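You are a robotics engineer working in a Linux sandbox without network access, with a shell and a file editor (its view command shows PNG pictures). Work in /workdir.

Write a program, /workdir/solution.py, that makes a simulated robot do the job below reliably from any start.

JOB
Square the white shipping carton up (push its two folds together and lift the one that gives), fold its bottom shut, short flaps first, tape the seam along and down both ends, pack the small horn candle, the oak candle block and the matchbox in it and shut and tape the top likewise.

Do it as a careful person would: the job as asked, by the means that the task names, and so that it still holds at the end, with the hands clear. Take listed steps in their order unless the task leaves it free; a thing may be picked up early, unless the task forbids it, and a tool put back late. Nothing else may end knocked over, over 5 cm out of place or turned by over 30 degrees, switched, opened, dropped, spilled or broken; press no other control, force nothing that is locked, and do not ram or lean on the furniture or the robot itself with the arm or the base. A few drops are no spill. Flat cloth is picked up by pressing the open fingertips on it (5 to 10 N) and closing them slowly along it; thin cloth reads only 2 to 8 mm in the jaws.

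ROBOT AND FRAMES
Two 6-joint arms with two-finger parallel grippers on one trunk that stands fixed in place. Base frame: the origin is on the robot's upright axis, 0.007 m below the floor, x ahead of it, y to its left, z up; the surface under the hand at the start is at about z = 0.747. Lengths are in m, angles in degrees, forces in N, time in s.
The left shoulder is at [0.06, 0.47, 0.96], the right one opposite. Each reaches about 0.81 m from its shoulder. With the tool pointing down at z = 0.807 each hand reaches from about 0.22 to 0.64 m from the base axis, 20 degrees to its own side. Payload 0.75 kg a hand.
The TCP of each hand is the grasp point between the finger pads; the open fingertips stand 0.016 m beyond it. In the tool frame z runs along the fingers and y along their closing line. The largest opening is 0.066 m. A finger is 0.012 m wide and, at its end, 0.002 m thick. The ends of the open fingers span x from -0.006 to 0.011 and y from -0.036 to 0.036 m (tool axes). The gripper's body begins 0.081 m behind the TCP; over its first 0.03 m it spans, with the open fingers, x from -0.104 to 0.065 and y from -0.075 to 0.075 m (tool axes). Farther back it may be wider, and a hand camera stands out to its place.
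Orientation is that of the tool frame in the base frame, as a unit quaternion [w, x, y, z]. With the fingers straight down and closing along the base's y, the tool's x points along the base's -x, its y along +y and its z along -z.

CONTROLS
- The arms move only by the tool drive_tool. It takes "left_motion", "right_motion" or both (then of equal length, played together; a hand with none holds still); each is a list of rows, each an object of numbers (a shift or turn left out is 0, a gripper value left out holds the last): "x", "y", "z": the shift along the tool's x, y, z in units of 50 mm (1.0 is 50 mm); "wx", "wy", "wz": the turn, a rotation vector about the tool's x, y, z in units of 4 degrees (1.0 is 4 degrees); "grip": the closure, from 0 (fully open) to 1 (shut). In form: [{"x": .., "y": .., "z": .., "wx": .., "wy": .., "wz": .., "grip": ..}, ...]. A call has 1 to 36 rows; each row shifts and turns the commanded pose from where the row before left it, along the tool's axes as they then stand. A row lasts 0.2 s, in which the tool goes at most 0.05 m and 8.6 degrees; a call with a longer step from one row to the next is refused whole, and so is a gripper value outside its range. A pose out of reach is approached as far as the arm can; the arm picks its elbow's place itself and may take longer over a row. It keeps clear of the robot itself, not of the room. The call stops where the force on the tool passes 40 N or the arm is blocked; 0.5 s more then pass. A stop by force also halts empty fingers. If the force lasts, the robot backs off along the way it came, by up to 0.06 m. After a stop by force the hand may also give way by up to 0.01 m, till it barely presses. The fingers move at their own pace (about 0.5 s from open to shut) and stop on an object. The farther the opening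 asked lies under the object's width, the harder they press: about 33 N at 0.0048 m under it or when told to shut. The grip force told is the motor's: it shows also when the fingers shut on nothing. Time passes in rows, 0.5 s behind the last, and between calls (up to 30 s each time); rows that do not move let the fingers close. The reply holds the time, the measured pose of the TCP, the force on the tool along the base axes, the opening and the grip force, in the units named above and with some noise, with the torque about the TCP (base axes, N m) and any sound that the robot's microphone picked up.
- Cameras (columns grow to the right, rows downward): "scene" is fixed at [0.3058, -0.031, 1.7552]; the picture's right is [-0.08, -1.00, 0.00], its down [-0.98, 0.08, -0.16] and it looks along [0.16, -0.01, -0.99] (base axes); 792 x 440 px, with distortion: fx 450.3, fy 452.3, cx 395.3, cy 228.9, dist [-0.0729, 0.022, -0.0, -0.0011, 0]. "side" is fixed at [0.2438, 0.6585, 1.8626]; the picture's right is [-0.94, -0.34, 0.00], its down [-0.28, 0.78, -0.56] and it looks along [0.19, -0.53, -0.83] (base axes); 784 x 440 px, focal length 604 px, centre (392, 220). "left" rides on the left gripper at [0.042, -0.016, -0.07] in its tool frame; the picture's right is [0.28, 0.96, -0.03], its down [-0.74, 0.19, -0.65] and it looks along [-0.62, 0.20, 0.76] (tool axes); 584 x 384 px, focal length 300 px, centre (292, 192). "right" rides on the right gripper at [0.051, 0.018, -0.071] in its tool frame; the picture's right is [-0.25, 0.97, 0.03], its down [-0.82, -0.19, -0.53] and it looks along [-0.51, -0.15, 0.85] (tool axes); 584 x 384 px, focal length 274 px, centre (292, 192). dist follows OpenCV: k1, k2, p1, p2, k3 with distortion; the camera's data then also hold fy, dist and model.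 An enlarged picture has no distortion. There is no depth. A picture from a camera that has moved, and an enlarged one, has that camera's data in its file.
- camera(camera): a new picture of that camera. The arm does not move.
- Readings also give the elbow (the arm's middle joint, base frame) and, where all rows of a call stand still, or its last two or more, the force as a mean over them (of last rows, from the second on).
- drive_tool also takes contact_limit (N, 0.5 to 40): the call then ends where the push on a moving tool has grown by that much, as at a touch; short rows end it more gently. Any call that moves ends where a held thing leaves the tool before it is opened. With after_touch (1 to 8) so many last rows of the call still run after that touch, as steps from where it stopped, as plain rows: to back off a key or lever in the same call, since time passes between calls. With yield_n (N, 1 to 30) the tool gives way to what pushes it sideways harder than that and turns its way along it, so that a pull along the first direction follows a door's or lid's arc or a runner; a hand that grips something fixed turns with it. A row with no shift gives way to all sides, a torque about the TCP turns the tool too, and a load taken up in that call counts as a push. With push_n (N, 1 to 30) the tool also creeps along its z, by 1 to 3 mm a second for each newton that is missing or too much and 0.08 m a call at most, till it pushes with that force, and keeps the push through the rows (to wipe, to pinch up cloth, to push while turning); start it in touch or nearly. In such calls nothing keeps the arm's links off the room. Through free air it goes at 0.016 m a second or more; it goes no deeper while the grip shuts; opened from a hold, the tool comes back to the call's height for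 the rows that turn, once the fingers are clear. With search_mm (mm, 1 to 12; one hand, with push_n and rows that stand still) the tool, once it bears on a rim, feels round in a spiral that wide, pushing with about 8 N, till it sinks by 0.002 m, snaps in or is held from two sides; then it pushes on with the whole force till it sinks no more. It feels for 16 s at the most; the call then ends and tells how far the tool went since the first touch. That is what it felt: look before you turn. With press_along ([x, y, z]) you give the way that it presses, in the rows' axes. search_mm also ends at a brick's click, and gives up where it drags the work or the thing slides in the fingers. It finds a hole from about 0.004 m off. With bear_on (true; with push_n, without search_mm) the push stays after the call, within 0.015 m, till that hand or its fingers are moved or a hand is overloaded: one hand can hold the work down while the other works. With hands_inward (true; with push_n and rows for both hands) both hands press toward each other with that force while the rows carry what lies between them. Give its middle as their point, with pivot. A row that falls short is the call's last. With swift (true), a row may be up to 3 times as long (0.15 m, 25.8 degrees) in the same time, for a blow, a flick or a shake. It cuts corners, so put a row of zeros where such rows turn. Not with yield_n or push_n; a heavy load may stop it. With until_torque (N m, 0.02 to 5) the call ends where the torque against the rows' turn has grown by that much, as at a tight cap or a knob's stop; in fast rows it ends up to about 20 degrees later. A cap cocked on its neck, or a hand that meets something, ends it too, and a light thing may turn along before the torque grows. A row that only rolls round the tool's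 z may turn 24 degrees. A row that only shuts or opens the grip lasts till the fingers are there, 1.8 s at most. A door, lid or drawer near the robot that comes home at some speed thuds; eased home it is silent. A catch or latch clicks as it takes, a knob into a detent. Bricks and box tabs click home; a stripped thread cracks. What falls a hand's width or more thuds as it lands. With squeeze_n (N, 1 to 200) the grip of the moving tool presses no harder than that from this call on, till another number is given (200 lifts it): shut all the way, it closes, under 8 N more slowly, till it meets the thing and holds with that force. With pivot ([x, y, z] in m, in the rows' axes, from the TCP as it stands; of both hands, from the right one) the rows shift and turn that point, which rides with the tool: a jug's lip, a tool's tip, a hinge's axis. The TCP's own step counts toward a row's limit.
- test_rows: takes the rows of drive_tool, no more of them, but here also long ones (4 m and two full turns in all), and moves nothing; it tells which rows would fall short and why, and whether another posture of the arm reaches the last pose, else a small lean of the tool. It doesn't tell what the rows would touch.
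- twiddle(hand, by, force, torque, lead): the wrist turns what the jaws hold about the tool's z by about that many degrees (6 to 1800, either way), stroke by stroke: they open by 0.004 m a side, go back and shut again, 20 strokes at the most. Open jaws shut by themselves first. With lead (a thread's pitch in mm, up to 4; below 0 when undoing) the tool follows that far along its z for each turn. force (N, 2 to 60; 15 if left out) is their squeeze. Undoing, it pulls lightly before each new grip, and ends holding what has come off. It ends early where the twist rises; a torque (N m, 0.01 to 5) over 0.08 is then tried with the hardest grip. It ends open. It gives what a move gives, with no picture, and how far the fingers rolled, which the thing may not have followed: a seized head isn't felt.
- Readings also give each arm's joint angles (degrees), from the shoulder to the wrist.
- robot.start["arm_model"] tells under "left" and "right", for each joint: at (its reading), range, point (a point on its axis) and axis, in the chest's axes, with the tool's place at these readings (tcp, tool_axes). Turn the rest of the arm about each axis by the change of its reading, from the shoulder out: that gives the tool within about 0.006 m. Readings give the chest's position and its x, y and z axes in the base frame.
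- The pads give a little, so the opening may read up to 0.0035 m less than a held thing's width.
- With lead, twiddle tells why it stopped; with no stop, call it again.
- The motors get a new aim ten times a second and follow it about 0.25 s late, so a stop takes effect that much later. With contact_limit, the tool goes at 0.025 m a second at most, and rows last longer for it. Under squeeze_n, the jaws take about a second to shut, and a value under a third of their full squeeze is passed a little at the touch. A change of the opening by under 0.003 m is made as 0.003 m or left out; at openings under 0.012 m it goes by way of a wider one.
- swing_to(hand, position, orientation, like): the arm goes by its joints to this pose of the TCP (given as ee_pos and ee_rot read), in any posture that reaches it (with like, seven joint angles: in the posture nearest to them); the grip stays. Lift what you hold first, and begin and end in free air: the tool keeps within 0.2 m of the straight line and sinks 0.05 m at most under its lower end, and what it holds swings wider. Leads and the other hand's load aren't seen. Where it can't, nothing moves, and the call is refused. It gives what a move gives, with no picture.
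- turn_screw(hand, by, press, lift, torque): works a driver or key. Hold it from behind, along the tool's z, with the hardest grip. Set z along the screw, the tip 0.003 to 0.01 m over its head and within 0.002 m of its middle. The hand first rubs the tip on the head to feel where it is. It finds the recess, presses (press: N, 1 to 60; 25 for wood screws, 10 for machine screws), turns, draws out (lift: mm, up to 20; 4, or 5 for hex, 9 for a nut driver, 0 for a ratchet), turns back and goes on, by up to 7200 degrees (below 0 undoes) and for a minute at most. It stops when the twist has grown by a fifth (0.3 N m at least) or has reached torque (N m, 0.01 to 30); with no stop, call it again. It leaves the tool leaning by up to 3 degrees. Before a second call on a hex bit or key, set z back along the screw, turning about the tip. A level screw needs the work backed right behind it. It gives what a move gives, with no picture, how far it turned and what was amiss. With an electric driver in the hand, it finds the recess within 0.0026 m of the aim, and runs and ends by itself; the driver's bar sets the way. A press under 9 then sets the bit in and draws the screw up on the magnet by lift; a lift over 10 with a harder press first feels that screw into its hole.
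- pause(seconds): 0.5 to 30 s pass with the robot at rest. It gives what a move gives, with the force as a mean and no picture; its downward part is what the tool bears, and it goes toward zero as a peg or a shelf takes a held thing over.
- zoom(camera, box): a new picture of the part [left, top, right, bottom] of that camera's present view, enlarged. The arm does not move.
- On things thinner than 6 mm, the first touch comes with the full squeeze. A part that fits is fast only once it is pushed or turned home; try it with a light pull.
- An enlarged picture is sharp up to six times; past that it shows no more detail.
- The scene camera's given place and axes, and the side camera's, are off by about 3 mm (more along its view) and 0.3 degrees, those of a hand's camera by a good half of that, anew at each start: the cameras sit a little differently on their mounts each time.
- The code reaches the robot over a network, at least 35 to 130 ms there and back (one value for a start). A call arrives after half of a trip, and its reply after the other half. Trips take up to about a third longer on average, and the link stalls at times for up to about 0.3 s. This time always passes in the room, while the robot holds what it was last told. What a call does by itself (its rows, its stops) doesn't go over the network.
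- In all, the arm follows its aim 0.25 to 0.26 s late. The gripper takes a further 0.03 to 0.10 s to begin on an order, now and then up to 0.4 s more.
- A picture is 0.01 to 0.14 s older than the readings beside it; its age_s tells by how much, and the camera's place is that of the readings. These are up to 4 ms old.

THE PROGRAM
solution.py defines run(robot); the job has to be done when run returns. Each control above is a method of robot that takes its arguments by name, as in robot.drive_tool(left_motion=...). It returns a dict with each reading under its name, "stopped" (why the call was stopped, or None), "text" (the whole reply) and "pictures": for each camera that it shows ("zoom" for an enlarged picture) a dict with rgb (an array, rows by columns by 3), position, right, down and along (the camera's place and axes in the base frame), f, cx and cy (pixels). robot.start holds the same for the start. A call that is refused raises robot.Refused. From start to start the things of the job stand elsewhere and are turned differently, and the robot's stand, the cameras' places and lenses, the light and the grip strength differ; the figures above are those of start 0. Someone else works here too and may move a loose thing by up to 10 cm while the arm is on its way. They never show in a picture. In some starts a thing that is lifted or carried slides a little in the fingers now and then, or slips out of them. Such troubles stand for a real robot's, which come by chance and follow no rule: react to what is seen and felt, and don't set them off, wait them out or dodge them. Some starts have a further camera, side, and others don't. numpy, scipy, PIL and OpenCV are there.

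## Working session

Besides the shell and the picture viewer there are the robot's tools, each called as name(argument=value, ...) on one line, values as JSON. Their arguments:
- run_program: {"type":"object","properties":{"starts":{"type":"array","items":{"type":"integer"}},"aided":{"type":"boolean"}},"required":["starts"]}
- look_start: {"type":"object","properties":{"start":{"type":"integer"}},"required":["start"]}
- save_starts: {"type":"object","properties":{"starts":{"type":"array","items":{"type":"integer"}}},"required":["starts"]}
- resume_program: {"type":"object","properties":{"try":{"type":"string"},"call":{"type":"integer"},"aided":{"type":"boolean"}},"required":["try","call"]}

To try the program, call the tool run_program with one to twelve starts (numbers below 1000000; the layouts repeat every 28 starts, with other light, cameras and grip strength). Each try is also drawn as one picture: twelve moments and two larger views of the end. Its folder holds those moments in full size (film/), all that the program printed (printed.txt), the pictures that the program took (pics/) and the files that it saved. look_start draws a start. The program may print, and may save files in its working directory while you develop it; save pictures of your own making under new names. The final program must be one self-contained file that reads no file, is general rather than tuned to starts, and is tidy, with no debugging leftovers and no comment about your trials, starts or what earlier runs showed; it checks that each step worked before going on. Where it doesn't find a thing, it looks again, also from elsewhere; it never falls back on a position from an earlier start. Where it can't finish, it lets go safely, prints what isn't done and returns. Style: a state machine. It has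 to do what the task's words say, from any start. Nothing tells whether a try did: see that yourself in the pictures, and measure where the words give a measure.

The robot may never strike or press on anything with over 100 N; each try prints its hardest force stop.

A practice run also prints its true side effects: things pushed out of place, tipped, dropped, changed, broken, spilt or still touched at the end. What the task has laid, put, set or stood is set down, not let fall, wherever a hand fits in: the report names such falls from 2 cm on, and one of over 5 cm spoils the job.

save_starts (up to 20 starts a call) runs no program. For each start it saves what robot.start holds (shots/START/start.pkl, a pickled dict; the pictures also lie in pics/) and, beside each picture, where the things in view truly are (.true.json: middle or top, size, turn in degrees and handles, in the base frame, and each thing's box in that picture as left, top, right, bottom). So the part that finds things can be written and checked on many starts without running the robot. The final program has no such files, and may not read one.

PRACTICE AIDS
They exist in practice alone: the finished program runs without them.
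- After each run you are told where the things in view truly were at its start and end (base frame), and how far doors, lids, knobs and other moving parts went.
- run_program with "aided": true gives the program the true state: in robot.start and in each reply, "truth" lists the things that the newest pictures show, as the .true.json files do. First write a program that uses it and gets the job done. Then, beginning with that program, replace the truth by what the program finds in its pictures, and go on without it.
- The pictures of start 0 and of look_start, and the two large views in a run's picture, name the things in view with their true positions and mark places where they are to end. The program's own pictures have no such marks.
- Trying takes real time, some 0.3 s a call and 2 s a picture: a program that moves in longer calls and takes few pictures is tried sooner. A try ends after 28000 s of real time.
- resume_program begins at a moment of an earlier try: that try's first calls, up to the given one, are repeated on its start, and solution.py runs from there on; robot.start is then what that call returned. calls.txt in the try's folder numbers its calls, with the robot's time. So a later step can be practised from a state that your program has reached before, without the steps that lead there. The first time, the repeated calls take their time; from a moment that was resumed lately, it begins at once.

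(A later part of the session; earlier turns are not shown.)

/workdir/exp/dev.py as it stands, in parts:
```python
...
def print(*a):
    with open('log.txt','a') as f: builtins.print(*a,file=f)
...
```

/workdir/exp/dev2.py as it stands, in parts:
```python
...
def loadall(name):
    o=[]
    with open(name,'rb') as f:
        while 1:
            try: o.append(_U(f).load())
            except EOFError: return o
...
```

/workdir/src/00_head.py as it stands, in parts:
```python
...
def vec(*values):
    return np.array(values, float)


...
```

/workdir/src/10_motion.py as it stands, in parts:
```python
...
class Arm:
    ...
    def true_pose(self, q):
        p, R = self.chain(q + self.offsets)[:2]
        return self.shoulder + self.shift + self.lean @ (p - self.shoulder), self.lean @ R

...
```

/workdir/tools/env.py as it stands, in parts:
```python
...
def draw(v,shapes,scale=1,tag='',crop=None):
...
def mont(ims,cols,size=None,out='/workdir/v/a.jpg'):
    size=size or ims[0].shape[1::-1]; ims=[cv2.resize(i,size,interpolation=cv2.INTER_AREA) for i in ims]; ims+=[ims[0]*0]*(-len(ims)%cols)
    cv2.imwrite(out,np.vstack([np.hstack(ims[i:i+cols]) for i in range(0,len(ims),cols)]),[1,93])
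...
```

run_program(starts=[2,5,12,13,14,17,19,26], aided=true)

```text
start 2: the program ran to its end; ended at 132 s after 86 calls; force stops 0; side effects: none; picture: runs/044_start2/film.png
truly, at the start (base frame, m): white shipping carton middle [0.461, 0.027, 0.739], turned -88.0 degrees; small horn candle middle [0.392, 0.221, 0.75], turned 119.0 degrees; white shipping carton inside top [0.417, 0.026, 0.815], turned -88.0 degrees; oak candle block middle [0.59, 0.253, 0.756], turned 78.0 degrees; matchbox middle [0.576, 0.166, 0.747], turned 165.0 degrees; folded blue t-shirt middle [0.436, 0.414, 0.768], turned -83.0 degrees; white shipping carton back bottom flap middle [0.377, -0.126, 0.748], turned to 0.0 degrees (shut 90.0, open 0.0); white shipping carton front bottom flap middle [0.372, 0.024, 0.739], turned to 0.0 degrees (shut 90.0, open 0.0); white shipping carton left bottom flap middle [0.375, 0.059, 0.745], turned to 0.0 degrees (shut 90.0, open 0.0); folded blue t-shirt middle [0.446, 0.419, 0.747], turned -86.0 degrees; white shipping carton left wall middle [0.46, 0.062, 0.745], turned to 2.0 degrees (shut 90.0, open 0.0); white shipping carton back wall middle [0.466, -0.123, 0.748], turned to 178.0 degrees (shut 90.0, open 0.0); white shipping carton left top flap middle [0.545, 0.065, 0.745], turned to 0.0 degrees (shut 90.0, open 0.0); white shipping carton front top flap middle [0.55, 0.03, 0.739], turned to 0.0 degrees (shut 90.0, open 0.0); white shipping carton back top flap middle [0.554, -0.12, 0.748], turned to 0.0 degrees (shut 90.0, open 0.0)
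truly, at the end (base frame, m): white shipping carton middle [0.461, 0.027, 0.739], turned -88.0 degrees; small horn candle middle [0.392, 0.221, 0.75], turned 119.0 degrees; white shipping carton inside top [0.417, 0.026, 0.815], turned -88.0 degrees; oak candle block middle [0.59, 0.253, 0.756], turned 78.0 degrees; matchbox middle [0.576, 0.166, 0.747], turned 165.0 degrees; red tape gun middle [0.507, -0.302, 0.766], turned -7.0 degrees; white shipping carton right wall middle [0.467, -0.158, 0.741], turned to 2.0 degrees (shut 90.0, open 0.0); white shipping carton right top flap middle [0.552, -0.156, 0.741], turned to -0.0 degrees (shut 90.0, open 0.0); white shipping carton back wall middle [0.466, -0.123, 0.748], turned to 178.0 degrees (shut 90.0, open 0.0); white shipping carton front bottom flap middle [0.372, 0.024, 0.739], turned to 0.0 degrees (shut 90.0, open 0.0); white shipping carton left bottom flap middle [0.375, 0.059, 0.745], turned to 0.0 degrees (shut 90.0, open 0.0); white shipping carton back bottom flap middle [0.377, -0.126, 0.748], turned to 0.0 degrees (shut 90.0, open 0.0); white shipping carton back top flap middle [0.554, -0.12, 0.748], turned to 0.0 degrees (shut 90.0, open 0.0); white shipping carton left wall middle [0.46, 0.062, 0.745], turned to 2.0 degrees (shut 90.0, open 0.0); white shipping carton left top flap middle [0.545, 0.065, 0.745], turned to 0.0 degrees (shut 90.0, open 0.0); white shipping carton front top flap middle [0.55, 0.03, 0.739], turned to 0.0 degrees (shut 90.0, open 0.0)
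truly, parts that move: white shipping carton back bottom flap turns from 90 (shut) to 0 (open) degrees: 0 at the start, 0 to 0 on the way, 0 at the end; white shipping carton front bottom flap turns from 90 (shut) to 0 (open) degrees: 0 at the start, 0 to 0 on the way, 0 at the end; white shipping carton left bottom flap turns from 90 (shut) to 0 (open) degrees: 0 at the start, 0 to 0 on the way, 0 at the end; white shipping carton left wall turns from 90 (shut) to 0 (open) degrees: 2 at the start, 2 to 2 on the way, 2 at the end; white shipping carton back wall turns from 90 (shut) to 0 (open) degrees: 178 at the start, 178 to 178 on the way, 178 at the end; white shipping carton left top flap turns from 90 (shut) to 0 (open) degrees: 0 at the start, 0 to 0 on the way, 0 at the end; white shipping carton front top flap turns from 90 (shut) to 0 (open) degrees: 0 at the start, 0 to 0 on the way, 0 at the end; white shipping carton back top flap turns from 90 (shut) to 0 (open) degrees: 0 at the start, 0 to 0 on the way, 0 at the end

start 5: the program ran to its end; ended at 120 s after 83 calls; force stops 0; side effects: none; picture: runs/044_start5/film.png
truly, at the start (base frame, m): white shipping carton middle [0.432, -0.222, 0.74], turned -107.0 degrees; small horn candle middle [0.349, 0.006, 0.752], turned 110.0 degrees; white shipping carton inside top [0.389, -0.209, 0.817], turned -107.0 degrees; oak candle block middle [0.508, -0.013, 0.757], turned 51.0 degrees; matchbox middle [0.592, -0.078, 0.75], turned 90.0 degrees; white shipping carton back wall middle [0.387, -0.365, 0.749], turned to 178.0 degrees (shut 90.0, open 0.0); white shipping carton back bottom flap middle [0.302, -0.338, 0.749], turned to 0.0 degrees (shut 90.0, open 0.0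); white shipping carton right bottom flap middle [0.295, -0.373, 0.743], turned to -0.0 degrees (shut 90.0, open 0.0); white shipping carton back top flap middle [0.471, -0.392, 0.749], turned to 0.0 degrees (shut 90.0, open 0.0); folded blue t-shirt middle [0.424, 0.188, 0.769], turned -95.0 degrees; folded blue t-shirt middle [0.434, 0.191, 0.748], turned -97.0 degrees; white shipping carton front bottom flap middle [0.347, -0.195, 0.74], turned to 0.0 degrees (shut 90.0, open 0.0); white shipping carton left bottom flap middle [0.361, -0.163, 0.746], turned to 0.0 degrees (shut 90.0, open 0.0); red tape gun middle [0.42, -0.58, 0.767], turned -36.0 degrees; white shipping carton left wall middle [0.442, -0.189, 0.746], turned to 2.0 degrees (shut 90.0, open 0.0); white shipping carton front top flap middle [0.517, -0.249, 0.74], turned to 0.0 degrees (shut 90.0, open 0.0)
truly, at the end (base frame, m): white shipping carton middle [0.432, -0.222, 0.74], turned -107.0 degrees; small horn candle middle [0.349, 0.006, 0.752], turned 110.0 degrees; white shipping carton inside top [0.389, -0.209, 0.817], turned -107.0 degrees; oak candle block middle [0.508, -0.013, 0.757], turned 51.0 degrees; matchbox middle [0.592, -0.078, 0.75], turned 90.0 degrees; red tape gun middle [0.419, -0.582, 0.767], turned -35.0 degrees; white shipping carton right top flap middle [0.457, -0.424, 0.743], turned to -0.0 degrees (shut 90.0, open 0.0); white shipping carton back top flap middle [0.471, -0.392, 0.749], turned to 0.0 degrees (shut 90.0, open 0.0); white shipping carton back wall middle [0.387, -0.365, 0.749], turned to 178.0 degrees (shut 90.0, open 0.0); white shipping carton right bottom flap middle [0.295, -0.373, 0.743], turned to -0.0 degrees (shut 90.0, open 0.0); white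 shipping carton left bottom flap middle [0.361, -0.163, 0.746], turned to 0.0 degrees (shut 90.0, open 0.0); white shipping carton back bottom flap middle [0.302, -0.338, 0.749], turned to 0.0 degrees (shut 90.0, open 0.0); folded blue t-shirt middle [0.424, 0.188, 0.769], turned -95.0 degrees; white shipping carton front bottom flap middle [0.347, -0.195, 0.74], turned to 0.0 degrees (shut 90.0, open 0.0); folded blue t-shirt middle [0.434, 0.191, 0.748], turned -97.0 degrees; white shipping carton left wall middle [0.442, -0.189, 0.746], turned to 2.0 degrees (shut 90.0, open 0.0)
truly, parts that move: white shipping carton back wall turns from 90 (shut) to 0 (open) degrees: 178 at the start, 178 to 178 on the way, 178 at the end; white shipping carton back bottom flap turns from 90 (shut) to 0 (open) degrees: 0 at the start, 0 to 0 on the way, 0 at the end; white shipping carton right bottom flap turns from 90 (shut) to 0 (open) degrees: -0 at the start, -0 to -0 on the way, -0 at the end; white shipping carton back top flap turns from 90 (shut) to 0 (open) degrees: 0 at the start, 0 to 0 on the way, 0 at the end; white shipping carton front bottom flap turns from 90 (shut) to 0 (open) degrees: 0 at the start, 0 to 0 on the way, 0 at the end; white shipping carton left bottom flap turns from 90 (shut) to 0 (open) degrees: 0 at the start, 0 to 0 on the way, 0 at the end; white shipping carton left wall turns from 90 (shut) to 0 (open) degrees: 2 at the start, 2 to 2 on the way, 2 at the end; white shipping carton front top flap turns from 90 (shut) to 0 (open) degrees: 0 at the start, 0 to 0 on the way, 0 at the end

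start 12: the program ran to its end; ended at 114 s after 78 calls; force stops 0; side effects: none; picture: runs/044_start12/film.png
truly, at the start (base frame, m): white shipping carton middle [0.34, -0.157, 0.737], turned -99.0 degrees; small horn candle middle [0.397, 0.062, 0.748], turned 84.0 degrees; white shipping carton inside top [0.296, -0.15, 0.813], turned -99.0 degrees; oak candle block middle [0.538, -0.135, 0.752], turned 125.0 degrees; matchbox middle [0.559, 0.068, 0.746], turned -149.0 degrees; red tape gun middle [0.415, -0.524, 0.764], turned 44.0 degrees; white shipping carton left wall middle [0.346, -0.122, 0.743], turned to 2.0 degrees (shut 90.0, open 0.0); white shipping carton back top flap middle [0.404, -0.319, 0.746], turned to 0.0 degrees (shut 90.0, open 0.0); white shipping carton left bottom flap middle [0.262, -0.109, 0.743], turned to 0.0 degrees (shut 90.0, open 0.0); folded blue t-shirt middle [0.382, 0.256, 0.766], turned -90.0 degrees; white shipping carton left top flap middle [0.43, -0.136, 0.743], turned to 0.0 degrees (shut 90.0, open 0.0); white shipping carton back wall middle [0.316, -0.305, 0.746], turned to 178.0 degrees (shut 90.0, open 0.0); white shipping carton front bottom flap middle [0.252, -0.143, 0.737], turned to 0.0 degrees (shut 90.0, open 0.0); folded blue t-shirt middle [0.392, 0.26, 0.745], turned -93.0 degrees; white shipping carton front top flap middle [0.428, -0.171, 0.737], turned to 0.0 degrees (shut 90.0, open 0.0); white shipping carton back bottom flap middle [0.228, -0.291, 0.746], turned to 0.0 degrees (shut 90.0, open 0.0)
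truly, at the end (base frame, m): white shipping carton middle [0.343, -0.151, 0.737], turned -106.0 degrees; small horn candle middle [0.397, 0.062, 0.748], turned 84.0 degrees; white shipping carton inside top [0.301, -0.139, 0.813], turned -106.0 degrees; oak candle block middle [0.538, -0.135, 0.752], turned 125.0 degrees; matchbox middle [0.559, 0.068, 0.746], turned -149.0 degrees; red tape gun middle [0.442, -0.557, 0.764], turned 22.0 degrees; white shipping carton back top flap middle [0.387, -0.32, 0.745], turned to 0.5 degrees (shut 90.0, open 0.0); white shipping carton back wall middle [0.302, -0.295, 0.746], turned to 178.0 degrees (shut 90.0, open 0.0); white shipping carton left wall middle [0.353, -0.118, 0.743], turned to 2.0 degrees (shut 90.0, open 0.0); white shipping carton left bottom flap middle [0.272, -0.094, 0.743], turned to 0.0 degrees (shut 90.0, open 0.0); white shipping carton left top flap middle [0.435, -0.141, 0.743], turned to 0.0 degrees (shut 90.0, open 0.0); white shipping carton front bottom flap middle [0.258, -0.127, 0.737], turned to -0.0 degrees (shut 90.0, open 0.0); white shipping carton front top flap middle [0.429, -0.176, 0.737], turned to 0.0 degrees (shut 90.0, open 0.0); folded blue t-shirt middle [0.382, 0.256, 0.766], turned -90.0 degrees; white shipping carton back bottom flap middle [0.216, -0.271, 0.746], turned to 0.0 degrees (shut 90.0, open 0.0); folded blue t-shirt middle [0.392, 0.26, 0.745], turned -93.0 degrees
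truly, parts that move: white shipping carton left wall turns from 90 (shut) to 0 (open) degrees: 2 at the start, 2 to 2 on the way, 2 at the end; white shipping carton back top flap turns from 90 (shut) to 0 (open) degrees: 0 at the start, 0 to 0.5 on the way, 0.5 at the end; white shipping carton left bottom flap turns from 90 (shut) to 0 (open) degrees: 0 at the start, 0 to 0 on the way, 0 at the end; white shipping carton left top flap turns from 90 (shut) to 0 (open) degrees: 0 at the start, 0 to 0 on the way, 0 at the end; white shipping carton back wall turns from 90 (shut) to 0 (open) degrees: 178 at the start, 178 to 178 on the way, 178 at the end; white shipping carton front bottom flap turns from 90 (shut) to 0 (open) degrees: 0 at the start, 0 to 0 on the way, -0 at the end; white shipping carton front top flap turns from 90 (shut) to 0 (open) degrees: 0 at the start, 0 to 0 on the way, 0 at the end; white shipping carton back bottom flap turns from 90 (shut) to 0 (open) degrees: 0 at the start, 0 to 0 on the way, 0 at the end

start 13: the program ran to its end; ended at 137 s after 84 calls; force stops 0; side effects: none; picture: runs/044_start13/film.png
truly, at the start (base frame, m): white shipping carton middle [0.422, -0.112, 0.746], turned -73.0 degrees; small horn candle middle [0.382, 0.089, 0.759], turned 85.0 degrees; white shipping carton inside top [0.38, -0.125, 0.823], turned -73.0 degrees; oak candle block middle [0.607, 0.105, 0.762], turned 13.0 degrees; matchbox middle [0.62, -0.125, 0.755], turned 137.0 degrees; white shipping carton back bottom flap middle [0.38, -0.281, 0.755], turned to 0.0 degrees (shut 90.0, open 0.0); white shipping carton back wall middle [0.465, -0.256, 0.755], turned to 178.0 degrees (shut 90.0, open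 0.0); white shipping carton front bottom flap middle [0.337, -0.137, 0.746], turned to 0.0 degrees (shut 90.0, open 0.0); white shipping carton left wall middle [0.412, -0.078, 0.752], turned to 2.0 degrees (shut 90.0, open 0.0); white shipping carton left bottom flap middle [0.331, -0.103, 0.752], turned to 0.0 degrees (shut 90.0, open 0.0); folded blue t-shirt middle [0.442, 0.277, 0.775], turned -94.0 degrees; white shipping carton back top flap middle [0.55, -0.23, 0.755], turned to 0.0 degrees (shut 90.0, open 0.0); white shipping carton left top flap middle [0.494, -0.054, 0.752], turned to 0.0 degrees (shut 90.0, open 0.0); folded blue t-shirt middle [0.452, 0.28, 0.754], turned -97.0 degrees; white shipping carton front top flap middle [0.508, -0.087, 0.746], turned to 0.0 degrees (shut 90.0, open 0.0); red tape gun middle [0.475, -0.538, 0.773], turned 59.0 degrees
truly, at the end (base frame, m): white shipping carton middle [0.422, -0.112, 0.746], turned -73.0 degrees; small horn candle middle [0.382, 0.089, 0.759], turned 85.0 degrees; white shipping carton inside top [0.38, -0.125, 0.823], turned -73.0 degrees; oak candle block middle [0.607, 0.105, 0.762], turned 13.0 degrees; matchbox middle [0.62, -0.125, 0.755], turned 137.0 degrees; red tape gun middle [0.481, -0.541, 0.773], turned 59.0 degrees; white shipping carton left wall middle [0.412, -0.078, 0.752], turned to 2.0 degrees (shut 90.0, open 0.0); white shipping carton left bottom flap middle [0.331, -0.103, 0.752], turned to 0.0 degrees (shut 90.0, open 0.0); white shipping carton front bottom flap middle [0.337, -0.137, 0.746], turned to 0.0 degrees (shut 90.0, open 0.0); white shipping carton left top flap middle [0.494, -0.054, 0.752], turned to 0.0 degrees (shut 90.0, open 0.0); white shipping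 carton front top flap middle [0.508, -0.087, 0.746], turned to 0.0 degrees (shut 90.0, open 0.0); white shipping carton right bottom flap middle [0.394, -0.314, 0.749], turned to -0.0 degrees (shut 90.0, open 0.0); white shipping carton back bottom flap middle [0.38, -0.281, 0.755], turned to 0.0 degrees (shut 90.0, open 0.0); white shipping carton back wall middle [0.465, -0.256, 0.755], turned to 178.0 degrees (shut 90.0, open 0.0); folded blue t-shirt middle [0.442, 0.277, 0.775], turned -94.0 degrees; white shipping carton right top flap middle [0.556, -0.265, 0.749], turned to -0.0 degrees (shut 90.0, open 0.0)
truly, parts that move: white shipping carton back bottom flap turns from 90 (shut) to 0 (open) degrees: 0 at the start, 0 to 0 on the way, 0 at the end; white shipping carton back wall turns from 90 (shut) to 0 (open) degrees: 178 at the start, 178 to 178 on the way, 178 at the end; white shipping carton front bottom flap turns from 90 (shut) to 0 (open) degrees: 0 at the start, 0 to 0 on the way, 0 at the end; white shipping carton left wall turns from 90 (shut) to 0 (open) degrees: 2 at the start, 2 to 2 on the way, 2 at the end; white shipping carton left bottom flap turns from 90 (shut) to 0 (open) degrees: 0 at the start, 0 to 0 on the way, 0 at the end; white shipping carton back top flap turns from 90 (shut) to 0 (open) degrees: 0 at the start, 0 to 0 on the way, 0 at the end; white shipping carton left top flap turns from 90 (shut) to 0 (open) degrees: 0 at the start, 0 to 0 on the way, 0 at the end; white shipping carton front top flap turns from 90 (shut) to 0 (open) degrees: 0 at the start, 0 to 0 on the way, 0 at the end

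start 14: the program ran to its end; ended at 141 s after 89 calls; force stops 0; side effects: none; picture: runs/044_start14/film.png
truly, at the start (base frame, m): white shipping carton middle [0.407, -0.069, 0.735], turned -106.0 degrees; small horn candle middle [0.333, 0.117, 0.747], turned 116.0 degrees; white shipping carton inside top [0.364, -0.057, 0.812], turned -106.0 degrees; oak candle block middle [0.453, 0.102, 0.751], turned -85.0 degrees; matchbox middle [0.573, 0.04, 0.745], turned -84.0 degrees; folded blue t-shirt middle [0.39, 0.306, 0.765], turned -89.0 degrees; folded blue t-shirt middle [0.4, 0.31, 0.743], turned -92.0 degrees; white shipping carton left bottom flap middle [0.335, -0.012, 0.742], turned to 0.0 degrees (shut 90.0, open 0.0); white shipping carton left wall middle [0.417, -0.036, 0.742], turned to 2.0 degrees (shut 90.0, open 0.0); white shipping carton front bottom flap middle [0.322, -0.044, 0.735], turned to 0.0 degrees (shut 90.0, open 0.0); white shipping carton left top flap middle [0.498, -0.06, 0.742], turned to 0.0 degrees (shut 90.0, open 0.0); white shipping carton back bottom flap middle [0.279, -0.188, 0.744], turned to 0.0 degrees (shut 90.0, open 0.0); white shipping carton back wall middle [0.364, -0.213, 0.744], turned to 178.0 degrees (shut 90.0, open 0.0); white shipping carton right bottom flap middle [0.273, -0.223, 0.738], turned to -0.0 degrees (shut 90.0, open 0.0); white shipping carton front top flap middle [0.492, -0.094, 0.735], turned to 0.0 degrees (shut 90.0, open 0.0); white shipping carton right wall middle [0.354, -0.247, 0.738], turned to 2.0 degrees (shut 90.0, open 0.0)
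truly, at the end (base frame, m): white shipping carton middle [0.407, -0.069, 0.735], turned -106.0 degrees; small horn candle middle [0.333, 0.117, 0.747], turned 116.0 degrees; white shipping carton inside top [0.364, -0.057, 0.812], turned -106.0 degrees; oak candle block middle [0.453, 0.102, 0.751], turned -85.0 degrees; matchbox middle [0.573, 0.04, 0.745], turned -84.0 degrees; red tape gun middle [0.438, -0.467, 0.762], turned 49.0 degrees; white shipping carton left bottom flap middle [0.335, -0.012, 0.742], turned to 0.0 degrees (shut 90.0, open 0.0); white shipping carton front bottom flap middle [0.322, -0.044, 0.735], turned to 0.0 degrees (shut 90.0, open 0.0); white shipping carton left wall middle [0.417, -0.036, 0.742], turned to 2.0 degrees (shut 90.0, open 0.0); white shipping carton right top flap middle [0.436, -0.271, 0.738], turned to -0.0 degrees (shut 90.0, open 0.0); white shipping carton left top flap middle [0.498, -0.06, 0.742], turned to 0.0 degrees (shut 90.0, open 0.0); white shipping carton back bottom flap middle [0.279, -0.188, 0.744], turned to 0.0 degrees (shut 90.0, open 0.0); white shipping carton front top flap middle [0.492, -0.094, 0.735], turned to 0.0 degrees (shut 90.0, open 0.0); white shipping carton back top flap middle [0.45, -0.238, 0.744], turned to 0.0 degrees (shut 90.0, open 0.0); white shipping carton back wall middle [0.364, -0.213, 0.744], turned to 178.0 degrees (shut 90.0, open 0.0); white shipping carton right wall middle [0.354, -0.247, 0.738], turned to 2.0 degrees (shut 90.0, open 0.0)
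truly, parts that move: white shipping carton left bottom flap turns from 90 (shut) to 0 (open) degrees: 0 at the start, 0 to 0 on the way, 0 at the end; white shipping carton left wall turns from 90 (shut) to 0 (open) degrees: 2 at the start, 2 to 2 on the way, 2 at the end; white shipping carton front bottom flap turns from 90 (shut) to 0 (open) degrees: 0 at the start, 0 to 0 on the way, 0 at the end; white shipping carton left top flap turns from 90 (shut) to 0 (open) degrees: 0 at the start, 0 to 0 on the way, 0 at the end; white shipping carton back bottom flap turns from 90 (shut) to 0 (open) degrees: 0 at the start, 0 to 0 on the way, 0 at the end; white shipping carton back wall turns from 90 (shut) to 0 (open) degrees: 178 at the start, 178 to 178 on the way, 178 at the end; white shipping carton right bottom flap turns from 90 (shut) to 0 (open) degrees: -0 at the start, -0 to -0 on the way, -0 at the end; white shipping carton front top flap turns from 90 (shut) to 0 (open) degrees: 0 at the start, 0 to 0 on the way, 0 at the end

start 17: the program ran to its end; ended at 135 s after 85 calls; force stops 0; side effects: none; picture: runs/044_start17/film.png
truly, at the start (base frame, m): white shipping carton middle [0.393, -0.178, 0.741], turned 7.0 degrees; small horn candle middle [0.458, 0.003, 0.753], turned 132.0 degrees; white shipping carton inside top [0.398, -0.223, 0.818], turned 7.0 degrees; oak candle block middle [0.392, 0.144, 0.757], turned -20.0 degrees; matchbox middle [0.588, 0.098, 0.751], turned 36.0 degrees; white shipping carton left bottom flap middle [0.368, -0.267, 0.748], turned to 0.0 degrees (shut 90.0, open 0.0); white shipping carton front bottom flap middle [0.404, -0.266, 0.741], turned to -0.0 degrees (shut 90.0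, open 0.0); white shipping carton left top flap middle [0.348, -0.098, 0.748], turned to 0.0 degrees (shut 90.0, open 0.0); red tape gun middle [0.465, -0.411, 0.768], turned -7.0 degrees; white shipping carton front top flap middle [0.382, -0.09, 0.741], turned to -0.0 degrees (shut 90.0, open 0.0); white shipping carton left wall middle [0.358, -0.183, 0.748], turned to 2.0 degrees (shut 90.0, open 0.0); white shipping carton back bottom flap middle [0.553, -0.248, 0.75], turned to 0.0 degrees (shut 90.0, open 0.0); white shipping carton back top flap middle [0.531, -0.072, 0.75], turned to 0.0 degrees (shut 90.0, open 0.0); folded blue t-shirt middle [0.452, 0.291, 0.771], turned -92.0 degrees; white shipping carton back wall middle [0.542, -0.16, 0.75], turned to 178.0 degrees (shut 90.0, open 0.0); white shipping carton right top flap middle [0.566, -0.071, 0.744], turned to -0.0 degrees (shut 90.0, open 0.0)
truly, at the end (base frame, m): white shipping carton middle [0.393, -0.178, 0.741], turned 7.0 degrees; small horn candle middle [0.458, 0.003, 0.753], turned 132.0 degrees; white shipping carton inside top [0.398, -0.223, 0.818], turned 7.0 degrees; oak candle block middle [0.392, 0.144, 0.757], turned -20.0 degrees; matchbox middle [0.588, 0.098, 0.751], turned 36.0 degrees; red tape gun middle [0.467, -0.413, 0.768], turned -7.0 degrees; white shipping carton front bottom flap middle [0.404, -0.266, 0.741], turned to -0.0 degrees (shut 90.0, open 0.0); white shipping carton left bottom flap middle [0.368, -0.267, 0.748], turned to 0.0 degrees (shut 90.0, open 0.0); white shipping carton left top flap middle [0.348, -0.098, 0.748], turned to 0.0 degrees (shut 90.0, open 0.0); white shipping carton back bottom flap middle [0.553, -0.248, 0.75], turned to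 0.0 degrees (shut 90.0, open 0.0); white shipping carton front top flap middle [0.382, -0.09, 0.741], turned to -0.0 degrees (shut 90.0, open 0.0); white shipping carton left wall middle [0.358, -0.183, 0.748], turned to 2.0 degrees (shut 90.0, open 0.0); white shipping carton back top flap middle [0.531, -0.072, 0.75], turned to 0.0 degrees (shut 90.0, open 0.0); white shipping carton back wall middle [0.542, -0.16, 0.75], turned to 178.0 degrees (shut 90.0, open 0.0); white shipping carton right top flap middle [0.566, -0.071, 0.744], turned to -0.0 degrees (shut 90.0, open 0.0); folded blue t-shirt middle [0.452, 0.291, 0.771], turned -92.0 degrees
truly, parts that move: white shipping carton left bottom flap turns from 90 (shut) to 0 (open) degrees: 0 at the start, 0 to 0 on the way, 0 at the end; white shipping carton front bottom flap turns from 90 (shut) to 0 (open) degrees: -0 at the start, -0 to -0 on the way, -0 at the end; white shipping carton left top flap turns from 90 (shut) to 0 (open) degrees: 0 at the start, 0 to 0 on the way, 0 at the end; white shipping carton front top flap turns from 90 (shut) to 0 (open) degrees: -0 at the start, -0 to -0 on the way, -0 at the end; white shipping carton left wall turns from 90 (shut) to 0 (open) degrees: 2 at the start, 2 to 2 on the way, 2 at the end; white shipping carton back bottom flap turns from 90 (shut) to 0 (open) degrees: 0 at the start, 0 to 0 on the way, 0 at the end; white shipping carton back top flap turns from 90 (shut) to 0 (open) degrees: 0 at the start, 0 to 0 on the way, 0 at the end; white shipping carton back wall turns from 90 (shut) to 0 (open) degrees: 178 at the start, 178 to 178 on the way, 178 at the end

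start 19: the program ran to its end; ended at 132 s after 84 calls; force stops 0; side effects: none; picture: runs/044_start19/film.png
truly, at the start (base frame, m): white shipping carton middle [0.473, -0.065, 0.738], turned -78.0 degrees; small horn candle middle [0.449, 0.12, 0.751], turned 92.0 degrees; white shipping carton inside top [0.43, -0.075, 0.815], turned -78.0 degrees; oak candle block middle [0.573, 0.132, 0.754], turned -87.0 degrees; matchbox middle [0.661, 0.121, 0.748], turned 54.0 degrees; white shipping carton left bottom flap middle [0.383, -0.049, 0.745], turned to 0.0 degrees (shut 90.0, open 0.0); white shipping carton front bottom flap middle [0.386, -0.084, 0.738], turned to 0.0 degrees (shut 90.0, open 0.0); white shipping carton back bottom flap middle [0.418, -0.231, 0.747], turned to 0.0 degrees (shut 90.0, open 0.0); folded blue t-shirt middle [0.509, 0.308, 0.768], turned -95.0 degrees; white shipping carton left wall middle [0.466, -0.031, 0.745], turned to 2.0 degrees (shut 90.0, open 0.0); white shipping carton right bottom flap middle [0.43, -0.264, 0.741], turned to -0.0 degrees (shut 90.0, open 0.0); folded blue t-shirt middle [0.519, 0.311, 0.746], turned -97.0 degrees; white shipping carton left top flap middle [0.549, -0.013, 0.745], turned to 0.0 degrees (shut 90.0, open 0.0); white shipping carton back wall middle [0.505, -0.212, 0.747], turned to 178.0 degrees (shut 90.0, open 0.0); white shipping carton front top flap middle [0.56, -0.046, 0.738], turned to 0.0 degrees (shut 90.0, open 0.0)
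truly, at the end (base frame, m): small horn candle middle [0.449, 0.12, 0.751], turned 92.0 degrees; white shipping carton inside top [0.43, -0.075, 0.815], turned -78.0 degrees; oak candle block middle [0.573, 0.132, 0.754], turned -87.0 degrees; matchbox middle [0.661, 0.121, 0.748], turned 54.0 degrees; red tape gun middle [0.514, -0.498, 0.765], turned 12.0 degrees; white shipping carton left bottom flap middle [0.383, -0.049, 0.745], turned to 0.0 degrees (shut 90.0, open 0.0); white shipping carton front bottom flap middle [0.386, -0.084, 0.738], turned to 0.0 degrees (shut 90.0, open 0.0); white shipping carton left wall middle [0.466, -0.031, 0.745], turned to 2.0 degrees (shut 90.0, open 0.0); white shipping carton right bottom flap middle [0.43, -0.264, 0.741], turned to -0.0 degrees (shut 90.0, open 0.0); white shipping carton right wall middle [0.513, -0.246, 0.741], turned to 2.0 degrees (shut 90.0, open 0.0); white shipping carton left top flap middle [0.549, -0.013, 0.745], turned to 0.0 degrees (shut 90.0, open 0.0); white shipping carton back bottom flap middle [0.418, -0.231, 0.747], turned to 0.0 degrees (shut 90.0, open 0.0); white shipping carton front top flap middle [0.56, -0.046, 0.738], turned to 0.0 degrees (shut 90.0, open 0.0); white shipping carton back wall middle [0.505, -0.212, 0.747], turned to 178.0 degrees (shut 90.0, open 0.0); white shipping carton back top flap middle [0.592, -0.193, 0.747], turned to 0.0 degrees (shut 90.0, open 0.0); folded blue t-shirt middle [0.509, 0.308, 0.768], turned -95.0 degrees
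truly, parts that move: white shipping carton left bottom flap turns from 90 (shut) to 0 (open) degrees: 0 at the start, 0 to 0 on the way, 0 at the end; white shipping carton front bottom flap turns from 90 (shut) to 0 (open) degrees: 0 at the start, 0 to 0 on the way, 0 at the end; white shipping carton back bottom flap turns from 90 (shut) to 0 (open) degrees: 0 at the start, 0 to 0 on the way, 0 at the end; white shipping carton left wall turns from 90 (shut) to 0 (open) degrees: 2 at the start, 2 to 2 on the way, 2 at the end; white shipping carton right bottom flap turns from 90 (shut) to 0 (open) degrees: -0 at the start, -0 to -0 on the way, -0 at the end; white shipping carton left top flap turns from 90 (shut) to 0 (open) degrees: 0 at the start, 0 to 0 on the way, 0 at the end; white shipping carton back wall turns from 90 (shut) to 0 (open) degrees: 178 at the start, 178 to 178 on the way, 178 at the end; white shipping carton front top flap turns from 90 (shut) to 0 (open) degrees: 0 at the start, 0 to 0 on the way, 0 at the end

start 26: the program ran to its end; ended at 129 s after 86 calls; force stops 0; side effects: none; picture: runs/044_start26/film.png
truly, at the start (base frame, m): white shipping carton middle [0.403, -0.142, 0.735], turned -89.0 degrees; small horn candle middle [0.382, 0.113, 0.747], turned 100.0 degrees; white shipping carton inside top [0.358, -0.143, 0.811], turned -89.0 degrees; oak candle block middle [0.593, 0.138, 0.75], turned 23.0 degrees; matchbox middle [0.498, 0.051, 0.744], turned 152.0 degrees; white shipping carton left bottom flap middle [0.318, -0.108, 0.741], turned to 0.0 degrees (shut 90.0, open 0.0); white shipping carton front bottom flap middle [0.314, -0.143, 0.735], turned to 0.0 degrees (shut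 90.0, open 0.0); folded blue t-shirt middle [0.377, 0.294, 0.764], turned -87.0 degrees; white shipping carton left wall middle [0.402, -0.107, 0.741], turned to 2.0 degrees (shut 90.0, open 0.0); white shipping carton back bottom flap middle [0.317, -0.293, 0.744], turned to 0.0 degrees (shut 90.0, open 0.0); folded blue t-shirt middle [0.387, 0.298, 0.743], turned -90.0 degrees; white shipping carton back wall middle [0.406, -0.292, 0.744], turned to 178.0 degrees (shut 90.0, open 0.0); white shipping carton left top flap middle [0.487, -0.105, 0.741], turned to 0.0 degrees (shut 90.0, open 0.0); white shipping carton front top flap middle [0.492, -0.14, 0.735], turned to 0.0 degrees (shut 90.0, open 0.0); white shipping carton back top flap middle [0.495, -0.29, 0.744], turned to 0.0 degrees (shut 90.0, open 0.0); blue t-shirt middle [0.654, 0.291, 0.765], its own corners (two of the hem, then the upper outer ends) [[0.733, 0.297, 0.734], [0.661, 0.287, 0.734], [0.602, 0.388, 0.734], [0.71, 0.215, 0.734]], the middle of its top edge [0.57, 0.311, 0.738], 20% lying open
truly, at the end (base frame, m): white shipping carton middle [0.403, -0.142, 0.735], turned -89.0 degrees; small horn candle middle [0.382, 0.113, 0.747], turned 100.0 degrees; white shipping carton inside top [0.358, -0.143, 0.811], turned -89.0 degrees; oak candle block middle [0.593, 0.138, 0.75], turned 23.0 degrees; matchbox middle [0.498, 0.051, 0.744], turned 152.0 degrees; red tape gun middle [0.469, -0.465, 0.762], turned -5.0 degrees; white shipping carton right wall middle [0.406, -0.327, 0.737], turned to 2.0 degrees (shut 90.0, open 0.0); white shipping carton right top flap middle [0.491, -0.325, 0.737], turned to -0.0 degrees (shut 90.0, open 0.0); white shipping carton back wall middle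 [0.406, -0.292, 0.744], turned to 178.0 degrees (shut 90.0, open 0.0); white shipping carton back top flap middle [0.495, -0.29, 0.744], turned to 0.0 degrees (shut 90.0, open 0.0); white shipping carton back bottom flap middle [0.317, -0.293, 0.744], turned to 0.0 degrees (shut 90.0, open 0.0); white shipping carton left bottom flap middle [0.318, -0.108, 0.741], turned to 0.0 degrees (shut 90.0, open 0.0); white shipping carton left wall middle [0.402, -0.107, 0.741], turned to 2.0 degrees (shut 90.0, open 0.0); white shipping carton front bottom flap middle [0.314, -0.143, 0.735], turned to 0.0 degrees (shut 90.0, open 0.0); white shipping carton left top flap middle [0.487, -0.105, 0.741], turned to 0.0 degrees (shut 90.0, open 0.0); white shipping carton front top flap middle [0.492, -0.14, 0.735], turned to 0.0 degrees (shut 90.0, open 0.0)
truly, parts that move: white shipping carton left bottom flap turns from 90 (shut) to 0 (open) degrees: 0 at the start, 0 to 0 on the way, 0 at the end; white shipping carton front bottom flap turns from 90 (shut) to 0 (open) degrees: 0 at the start, 0 to 0 on the way, 0 at the end; white shipping carton left wall turns from 90 (shut) to 0 (open) degrees: 2 at the start, 2 to 2 on the way, 2 at the end; white shipping carton back bottom flap turns from 90 (shut) to 0 (open) degrees: 0 at the start, 0 to 0 on the way, 0 at the end; white shipping carton back wall turns from 90 (shut) to 0 (open) degrees: 178 at the start, 178 to 178 on the way, 178 at the end; white shipping carton left top flap turns from 90 (shut) to 0 (open) degrees: 0 at the start, 0 to 0 on the way, 0 at the end; white shipping carton front top flap turns from 90 (shut) to 0 (open) degrees: 0 at the start, 0 to 0 on the way, 0 at the end; white shipping carton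 back top flap turns from 90 (shut) to 0 (open) degrees: 0 at the start, 0 to 0 on the way, 0 at the end
```

```bash
cd /workdir; for d in runs/044_*; do echo $d; cut -c1-220 $d/log.txt; done; cat > /tmp/t2.py <<'E'
exec(open('/workdir/tools/env.py').read())
ims=[]
for s in (12,13,17):
    for name,V,t in loadall(f'/workdir/runs/044_start{s}/close.pkl'):
        if s==12 and name in('gun','gripped','lifted','held'): print(name,t['centre'],t['yaw'],t['tilt'],V[0].postures[1][2])
        if name!='gripped' and (s!=17 or name not in ('lifted','held')):
            for v in V: ims.append(draw(v,[],1,f'{s} {name}'))
mont(ims,4,(440,290))
E
python3 /tmp/t2.py
```

```text
runs/044_start12
76.8 0.7256865563640654 906 [ 336 -231  742] y-99 th2 [0 0 0 0 0 0 0 0] [ 7.5 -0.2  0.7]
STOPPED 76 112.6 stopped in row 12 (right hand): the held thing left the tool; the commanded pose is now the measured one
^^^^^^^^^^^^^^^^^^
  File "solution.py", line 805, in travel
    self.sweep(arm, self.route(arm, goal), way.opening)
    ~~~~~~~~~~^^^^^^^^^^^^^^^^^^^^^^^^^^^^^^^^^^^^^^^^^
  File "solution.py", line 707, in sweep
    self.play({arm: steps})
    ~~~~~~~~~^^^^^^^^^^^^^^
  File "solution.py", line 736, in play
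    raise Trouble(reply['stopped'] or 'a pose was out of reach')
<run_path>.Trouble: stopped in row 12 (right hand): the held thing left the tool; the commanded pose is now the measured one

runs/044_start13
76.9 0.7967748313889254 917 [ 440 -183  751] y-74 th2 [0 0 0 0 0 0 0 0] [-3.6  0.8  0.4]
runs/044_start14
76.6 0.7751312908973884 899 [ 385 -138  740] y-106 th2 [0 0 0 0 0 0 0 0] [-0.7  3.4 -0.1]
runs/044_start17
78.2 0.8045977260614536 868 [ 465 -168  746] y7 th2 [0 0 0 0 0 0 0 0] [-2.   1.   0.9]
runs/044_start19
76.4 0.7637714587246588 944 [ 485 -138  742] y-78 th2 [0 0 0 0 0 0 0 0] [-3.8  1.  -0.4]
runs/044_start2
77.6 0.792812562884027 890 [463 -47 744] y-89 th2 [0 0 0 0 0 0 0 0] [-0.7  0.6  0.7]
runs/044_start26
72.9 0.7742691760908855 851 [ 405 -216  738] y-89 th2 [0 0 0 0 0 0 0 0] [ 1.   1.2 -1.4]
runs/044_start5
69.4 0.7839578436440845 925 [ 409 -292  744] y-108 th2 [0 0 0 0 0 0 0 0] [-0.6  2.  -0.3]
gun [0.415, -0.524, 0.764] 44.0 0 0.05
gripped [0.409, -0.518, 0.764] 43.0 0 0.0218
lifted [0.401, -0.528, 0.879] 44.0 46 0.0218
```

View /workdir/v/a.jpg

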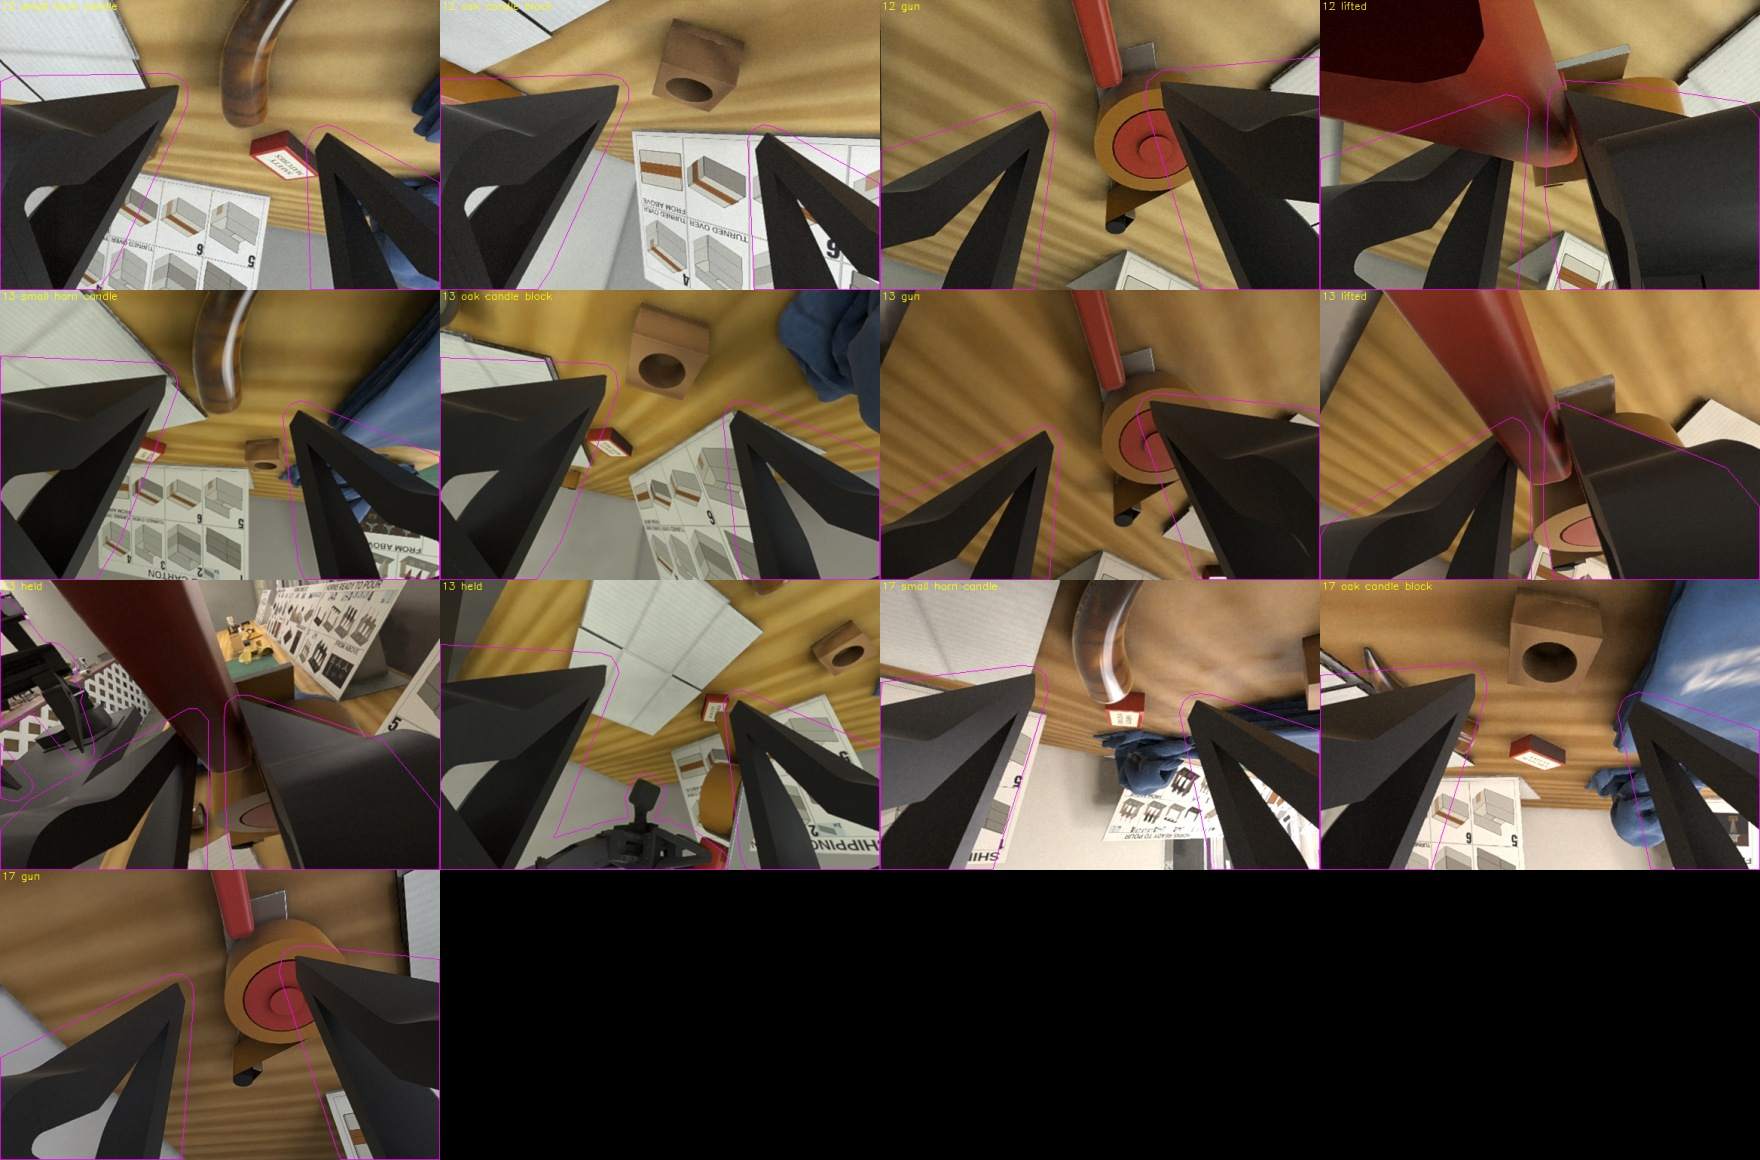

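```bash
cd /workdir
cat > /tmp/t2.py <<'E'
exec(open('/workdir/tools/env.py').read())
for s in (2,5,12,13,14,17,19,26):
    o=f'{s}'
    for name,V,t in loadall(f'/workdir/runs/044_start{s}/close.pkl'):
        if name in('gripped','lifted','held'):
            arm,q,w=V[0].postures[1]; p,R=arm.true_pose(q)
            o+=f" {name} G{(R.T@(vec(*t['centre'])-p)*1e3).round()} d{(R.T@(vec(*t['handles'][0])-t['centre'])*1e3).round()}"
    Rc=loadall(f'/workdir/runs/044_start{s}/rec.pkl')
    print(o,max(r.get('right_gripper_force',0) for _,_,r in Rc),t['size'])
E
python3 /tmp/t2.py; cat exp/f10.py | head -30; for r in 024 025 026 027 028; do cat runs/${r}_*/log.txt | cut -c1-170 | grep -i "gun" | head -14; done
```

```text
def main(robot):
    b=Dev(robot,resume='022'); L,Rr=b.arms; L.bias*=0; Rr.bias*=0; b.show('start')
    c,u,th=tube(b); a=cross(Z,u)
    def way(h,f,r=.062,up=0,w=.03,F=0):
        o=a*h.sign; H=c+o*.075+Z*.0505+u*h.sign*.05; d=Z*cos(f)-o*sin(f); n=o*cos(f)+Z*sin(f)
        R=frame(-Z*cos(35)-u*h.sign*sin(35),x=u*h.sign); at=vec(.008,np.sign(R[:,1]@o)*max(w,.004)/2,.016)
        return placed(H+d*r+n*.004+Z*up,R,w,at=at,force=-Z*F)
    b.move({h:h.shifted(u*h.sign*.06+Z*.03) for h in b.arms})
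    b.move({h:way(h,0,up=.04) for h in b.arms}); b.move({h:way(h,-10,up=.03) for h in b.arms}); b.move({h:way(h,-10) for h in b.arms}); b.show('pre')
    b.move({Rr:way(Rr,0,w=0)},rest=1); b.pic('scene')
    for f in(10,30,60,90): b.move({L:[way(L,x,F=x/90*4) for x in(f-10,f)]},speed=.05); b.show(f'L{f}')
    b.move({L:way(L,90,r=.04,F=10)}); b.show('back')
    b.move({Rr:way(Rr,0)},rest=1)
    for f in(10,30,60,90): b.move({Rr:[way(Rr,x,F=x/90*4) for x in(f-10,f)]},speed=.05); b.show(f'R{f}')
    b.zoom('scene',c,.25); b.wait(15); b.show('held')
    b.move({h:h.shifted(Z*.08) for h in b.arms},speed=.06); b.zoom('scene',c,.25); b.show('rel')
    g=b.things['red tape gun']; G=vec(*g['centre']); e1=heading(g['yaw']); e2=cross(e1,Z)
    P=G-e1*.052+e2*.017-Z*.006; R=frame(-Z,x=-e1)
    b.to({Rr:placed(P+Z*.2,R,at=M),L:L.shifted(Y*.15+Z*.04)},.05); b.move({Rr:placed(P,R,at=M)}); b.jaws(Rr,0); b.show('gripped'); b.pic('scene'); print(b.things['red tape gun'])
    b.move({Rr:Rr.shifted(Z*.1)},speed=.06); b.pic('scene'); b.show('lifted'); print(b.things['red tape gun'],Rr.point(M))
    b.move({Rr:Rr.shifted(Z*.15)},speed=.06);b.move({Rr:Rr.shifted(-Z*.02)},speed=.06); b.pic('scene'); b.show('lifted'); print(b.things['red tape gun'],Rr.point(M))
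    b.wait(10); print(b.things['red tape gun'],Rr.point(M))
    b.zoom('scene',G+e1*.12+e2*.04+Z*.23,.09); b.zoom('side',G+e1*.12+e2*.04+Z*.23,.09)
    G,e1,e2=gunframe(b)
  File "solution.py", line 416, in gunframe
    g=b.things['red tape gun']; G=vec(*g['centre']); e1=heading(g['yaw']); return G,e1,cross(e1,Z)
KeyError: 'red tape gun'
gun [0.469, -0.412, 0.909] yaw 24.0 tilt 19 h [0.396, -0.464, 0.94] 0.022 32.9
gun [0.469, -0.412, 0.902] yaw 24.0 tilt 29 h [0.401, -0.461, 0.948]
gun [0.47, -0.414, 0.777] yaw 23.0 tilt 0 h [0.391, -0.467, 0.777]
gun [0.467, -0.415, 0.92] yaw 23.0 tilt 1 h [0.388, -0.468, 0.921] 0.0217 33.1
gun [0.467, -0.415, 0.92] yaw 23.0 tilt 1 h [0.388, -0.468, 0.921]
gun [0.467, -0.415, 0.777] yaw 23.0 tilt 0 h [0.388, -0.468, 0.777]
gun [0.465, -0.414, 0.918] yaw 23.0 tilt 1 h [0.386, -0.467, 0.921] 0.0217 32.8
gun [0.465, -0.414, 0.918] yaw 23.0 tilt 2 h [0.386, -0.467, 0.921]
gun [0.467, -0.415, 0.777] yaw 23.0 tilt 0 h [0.388, -0.467, 0.777]
gun [0.469, -0.466, 0.777] yaw 38.0 tilt 0 h [0.407, -0.538, 0.777] 0.0 25.8
gun [0.469, -0.466, 0.777] yaw 38.0 tilt 0 h [0.407, -0.538, 0.777]
gun [0.494, -0.471, 0.777] yaw 40.0 tilt 0 h [0.433, -0.544, 0.777]
gun [0.491, -0.47, 0.92] yaw 40.0 tilt 1 h [0.43, -0.543, 0.921] 0.0217 32.9
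gun [0.491, -0.47, 0.92] yaw 40.0 tilt 1 h [0.43, -0.543, 0.921]
gun [0.469, -0.413, 0.923] yaw 24.0 tilt 1 h [0.391, -0.467, 0.924]
    gun [0.494, -0.21, 0.959] yaw 2.0 tilt 91 h [0.432, -0.211, 1.032] [ 0.431 -0.21   1.035]
    gun [0.416, -0.211, 0.92] yaw 1.0 tilt 90 h [0.354, -0.212, 0.992] [ 0.353 -0.211  0.994]
    gun [0.384, -0.21, 0.946] yaw 2.0 tilt 91 h [0.323, -0.211, 1.019] [ 0.322 -0.21   1.022]
    gun [0.446, -0.209, 0.903] yaw 175.0 tilt 91 h [0.446, -0.211, 0.998] [ 0.446 -0.211  1.001]
    gun [0.506, -0.208, 0.846] yaw -179.0 tilt 90 h [0.56, -0.208, 0.925] [ 0.562 -0.209  0.928]
    gun [0.483, -0.209, 0.87] yaw -179.0 tilt 89 h [0.538, -0.208, 0.948] [ 0.54  -0.209  0.951]Traceback (most recent call last):
  File "/tmp/t2.py", line 8, in <module>
    Rc=loadall(f'/workdir/runs/044_start{s}/rec.pkl')
  File "/workdir/exp/dev2.py", line 17, in loadall
    with open(name,'rb') as f:
         ~~~~^^^^^^^^^^^
FileNotFoundError: [Errno 2] No such file or directory: '/workdir/runs/044_start2/rec.pkl'
```

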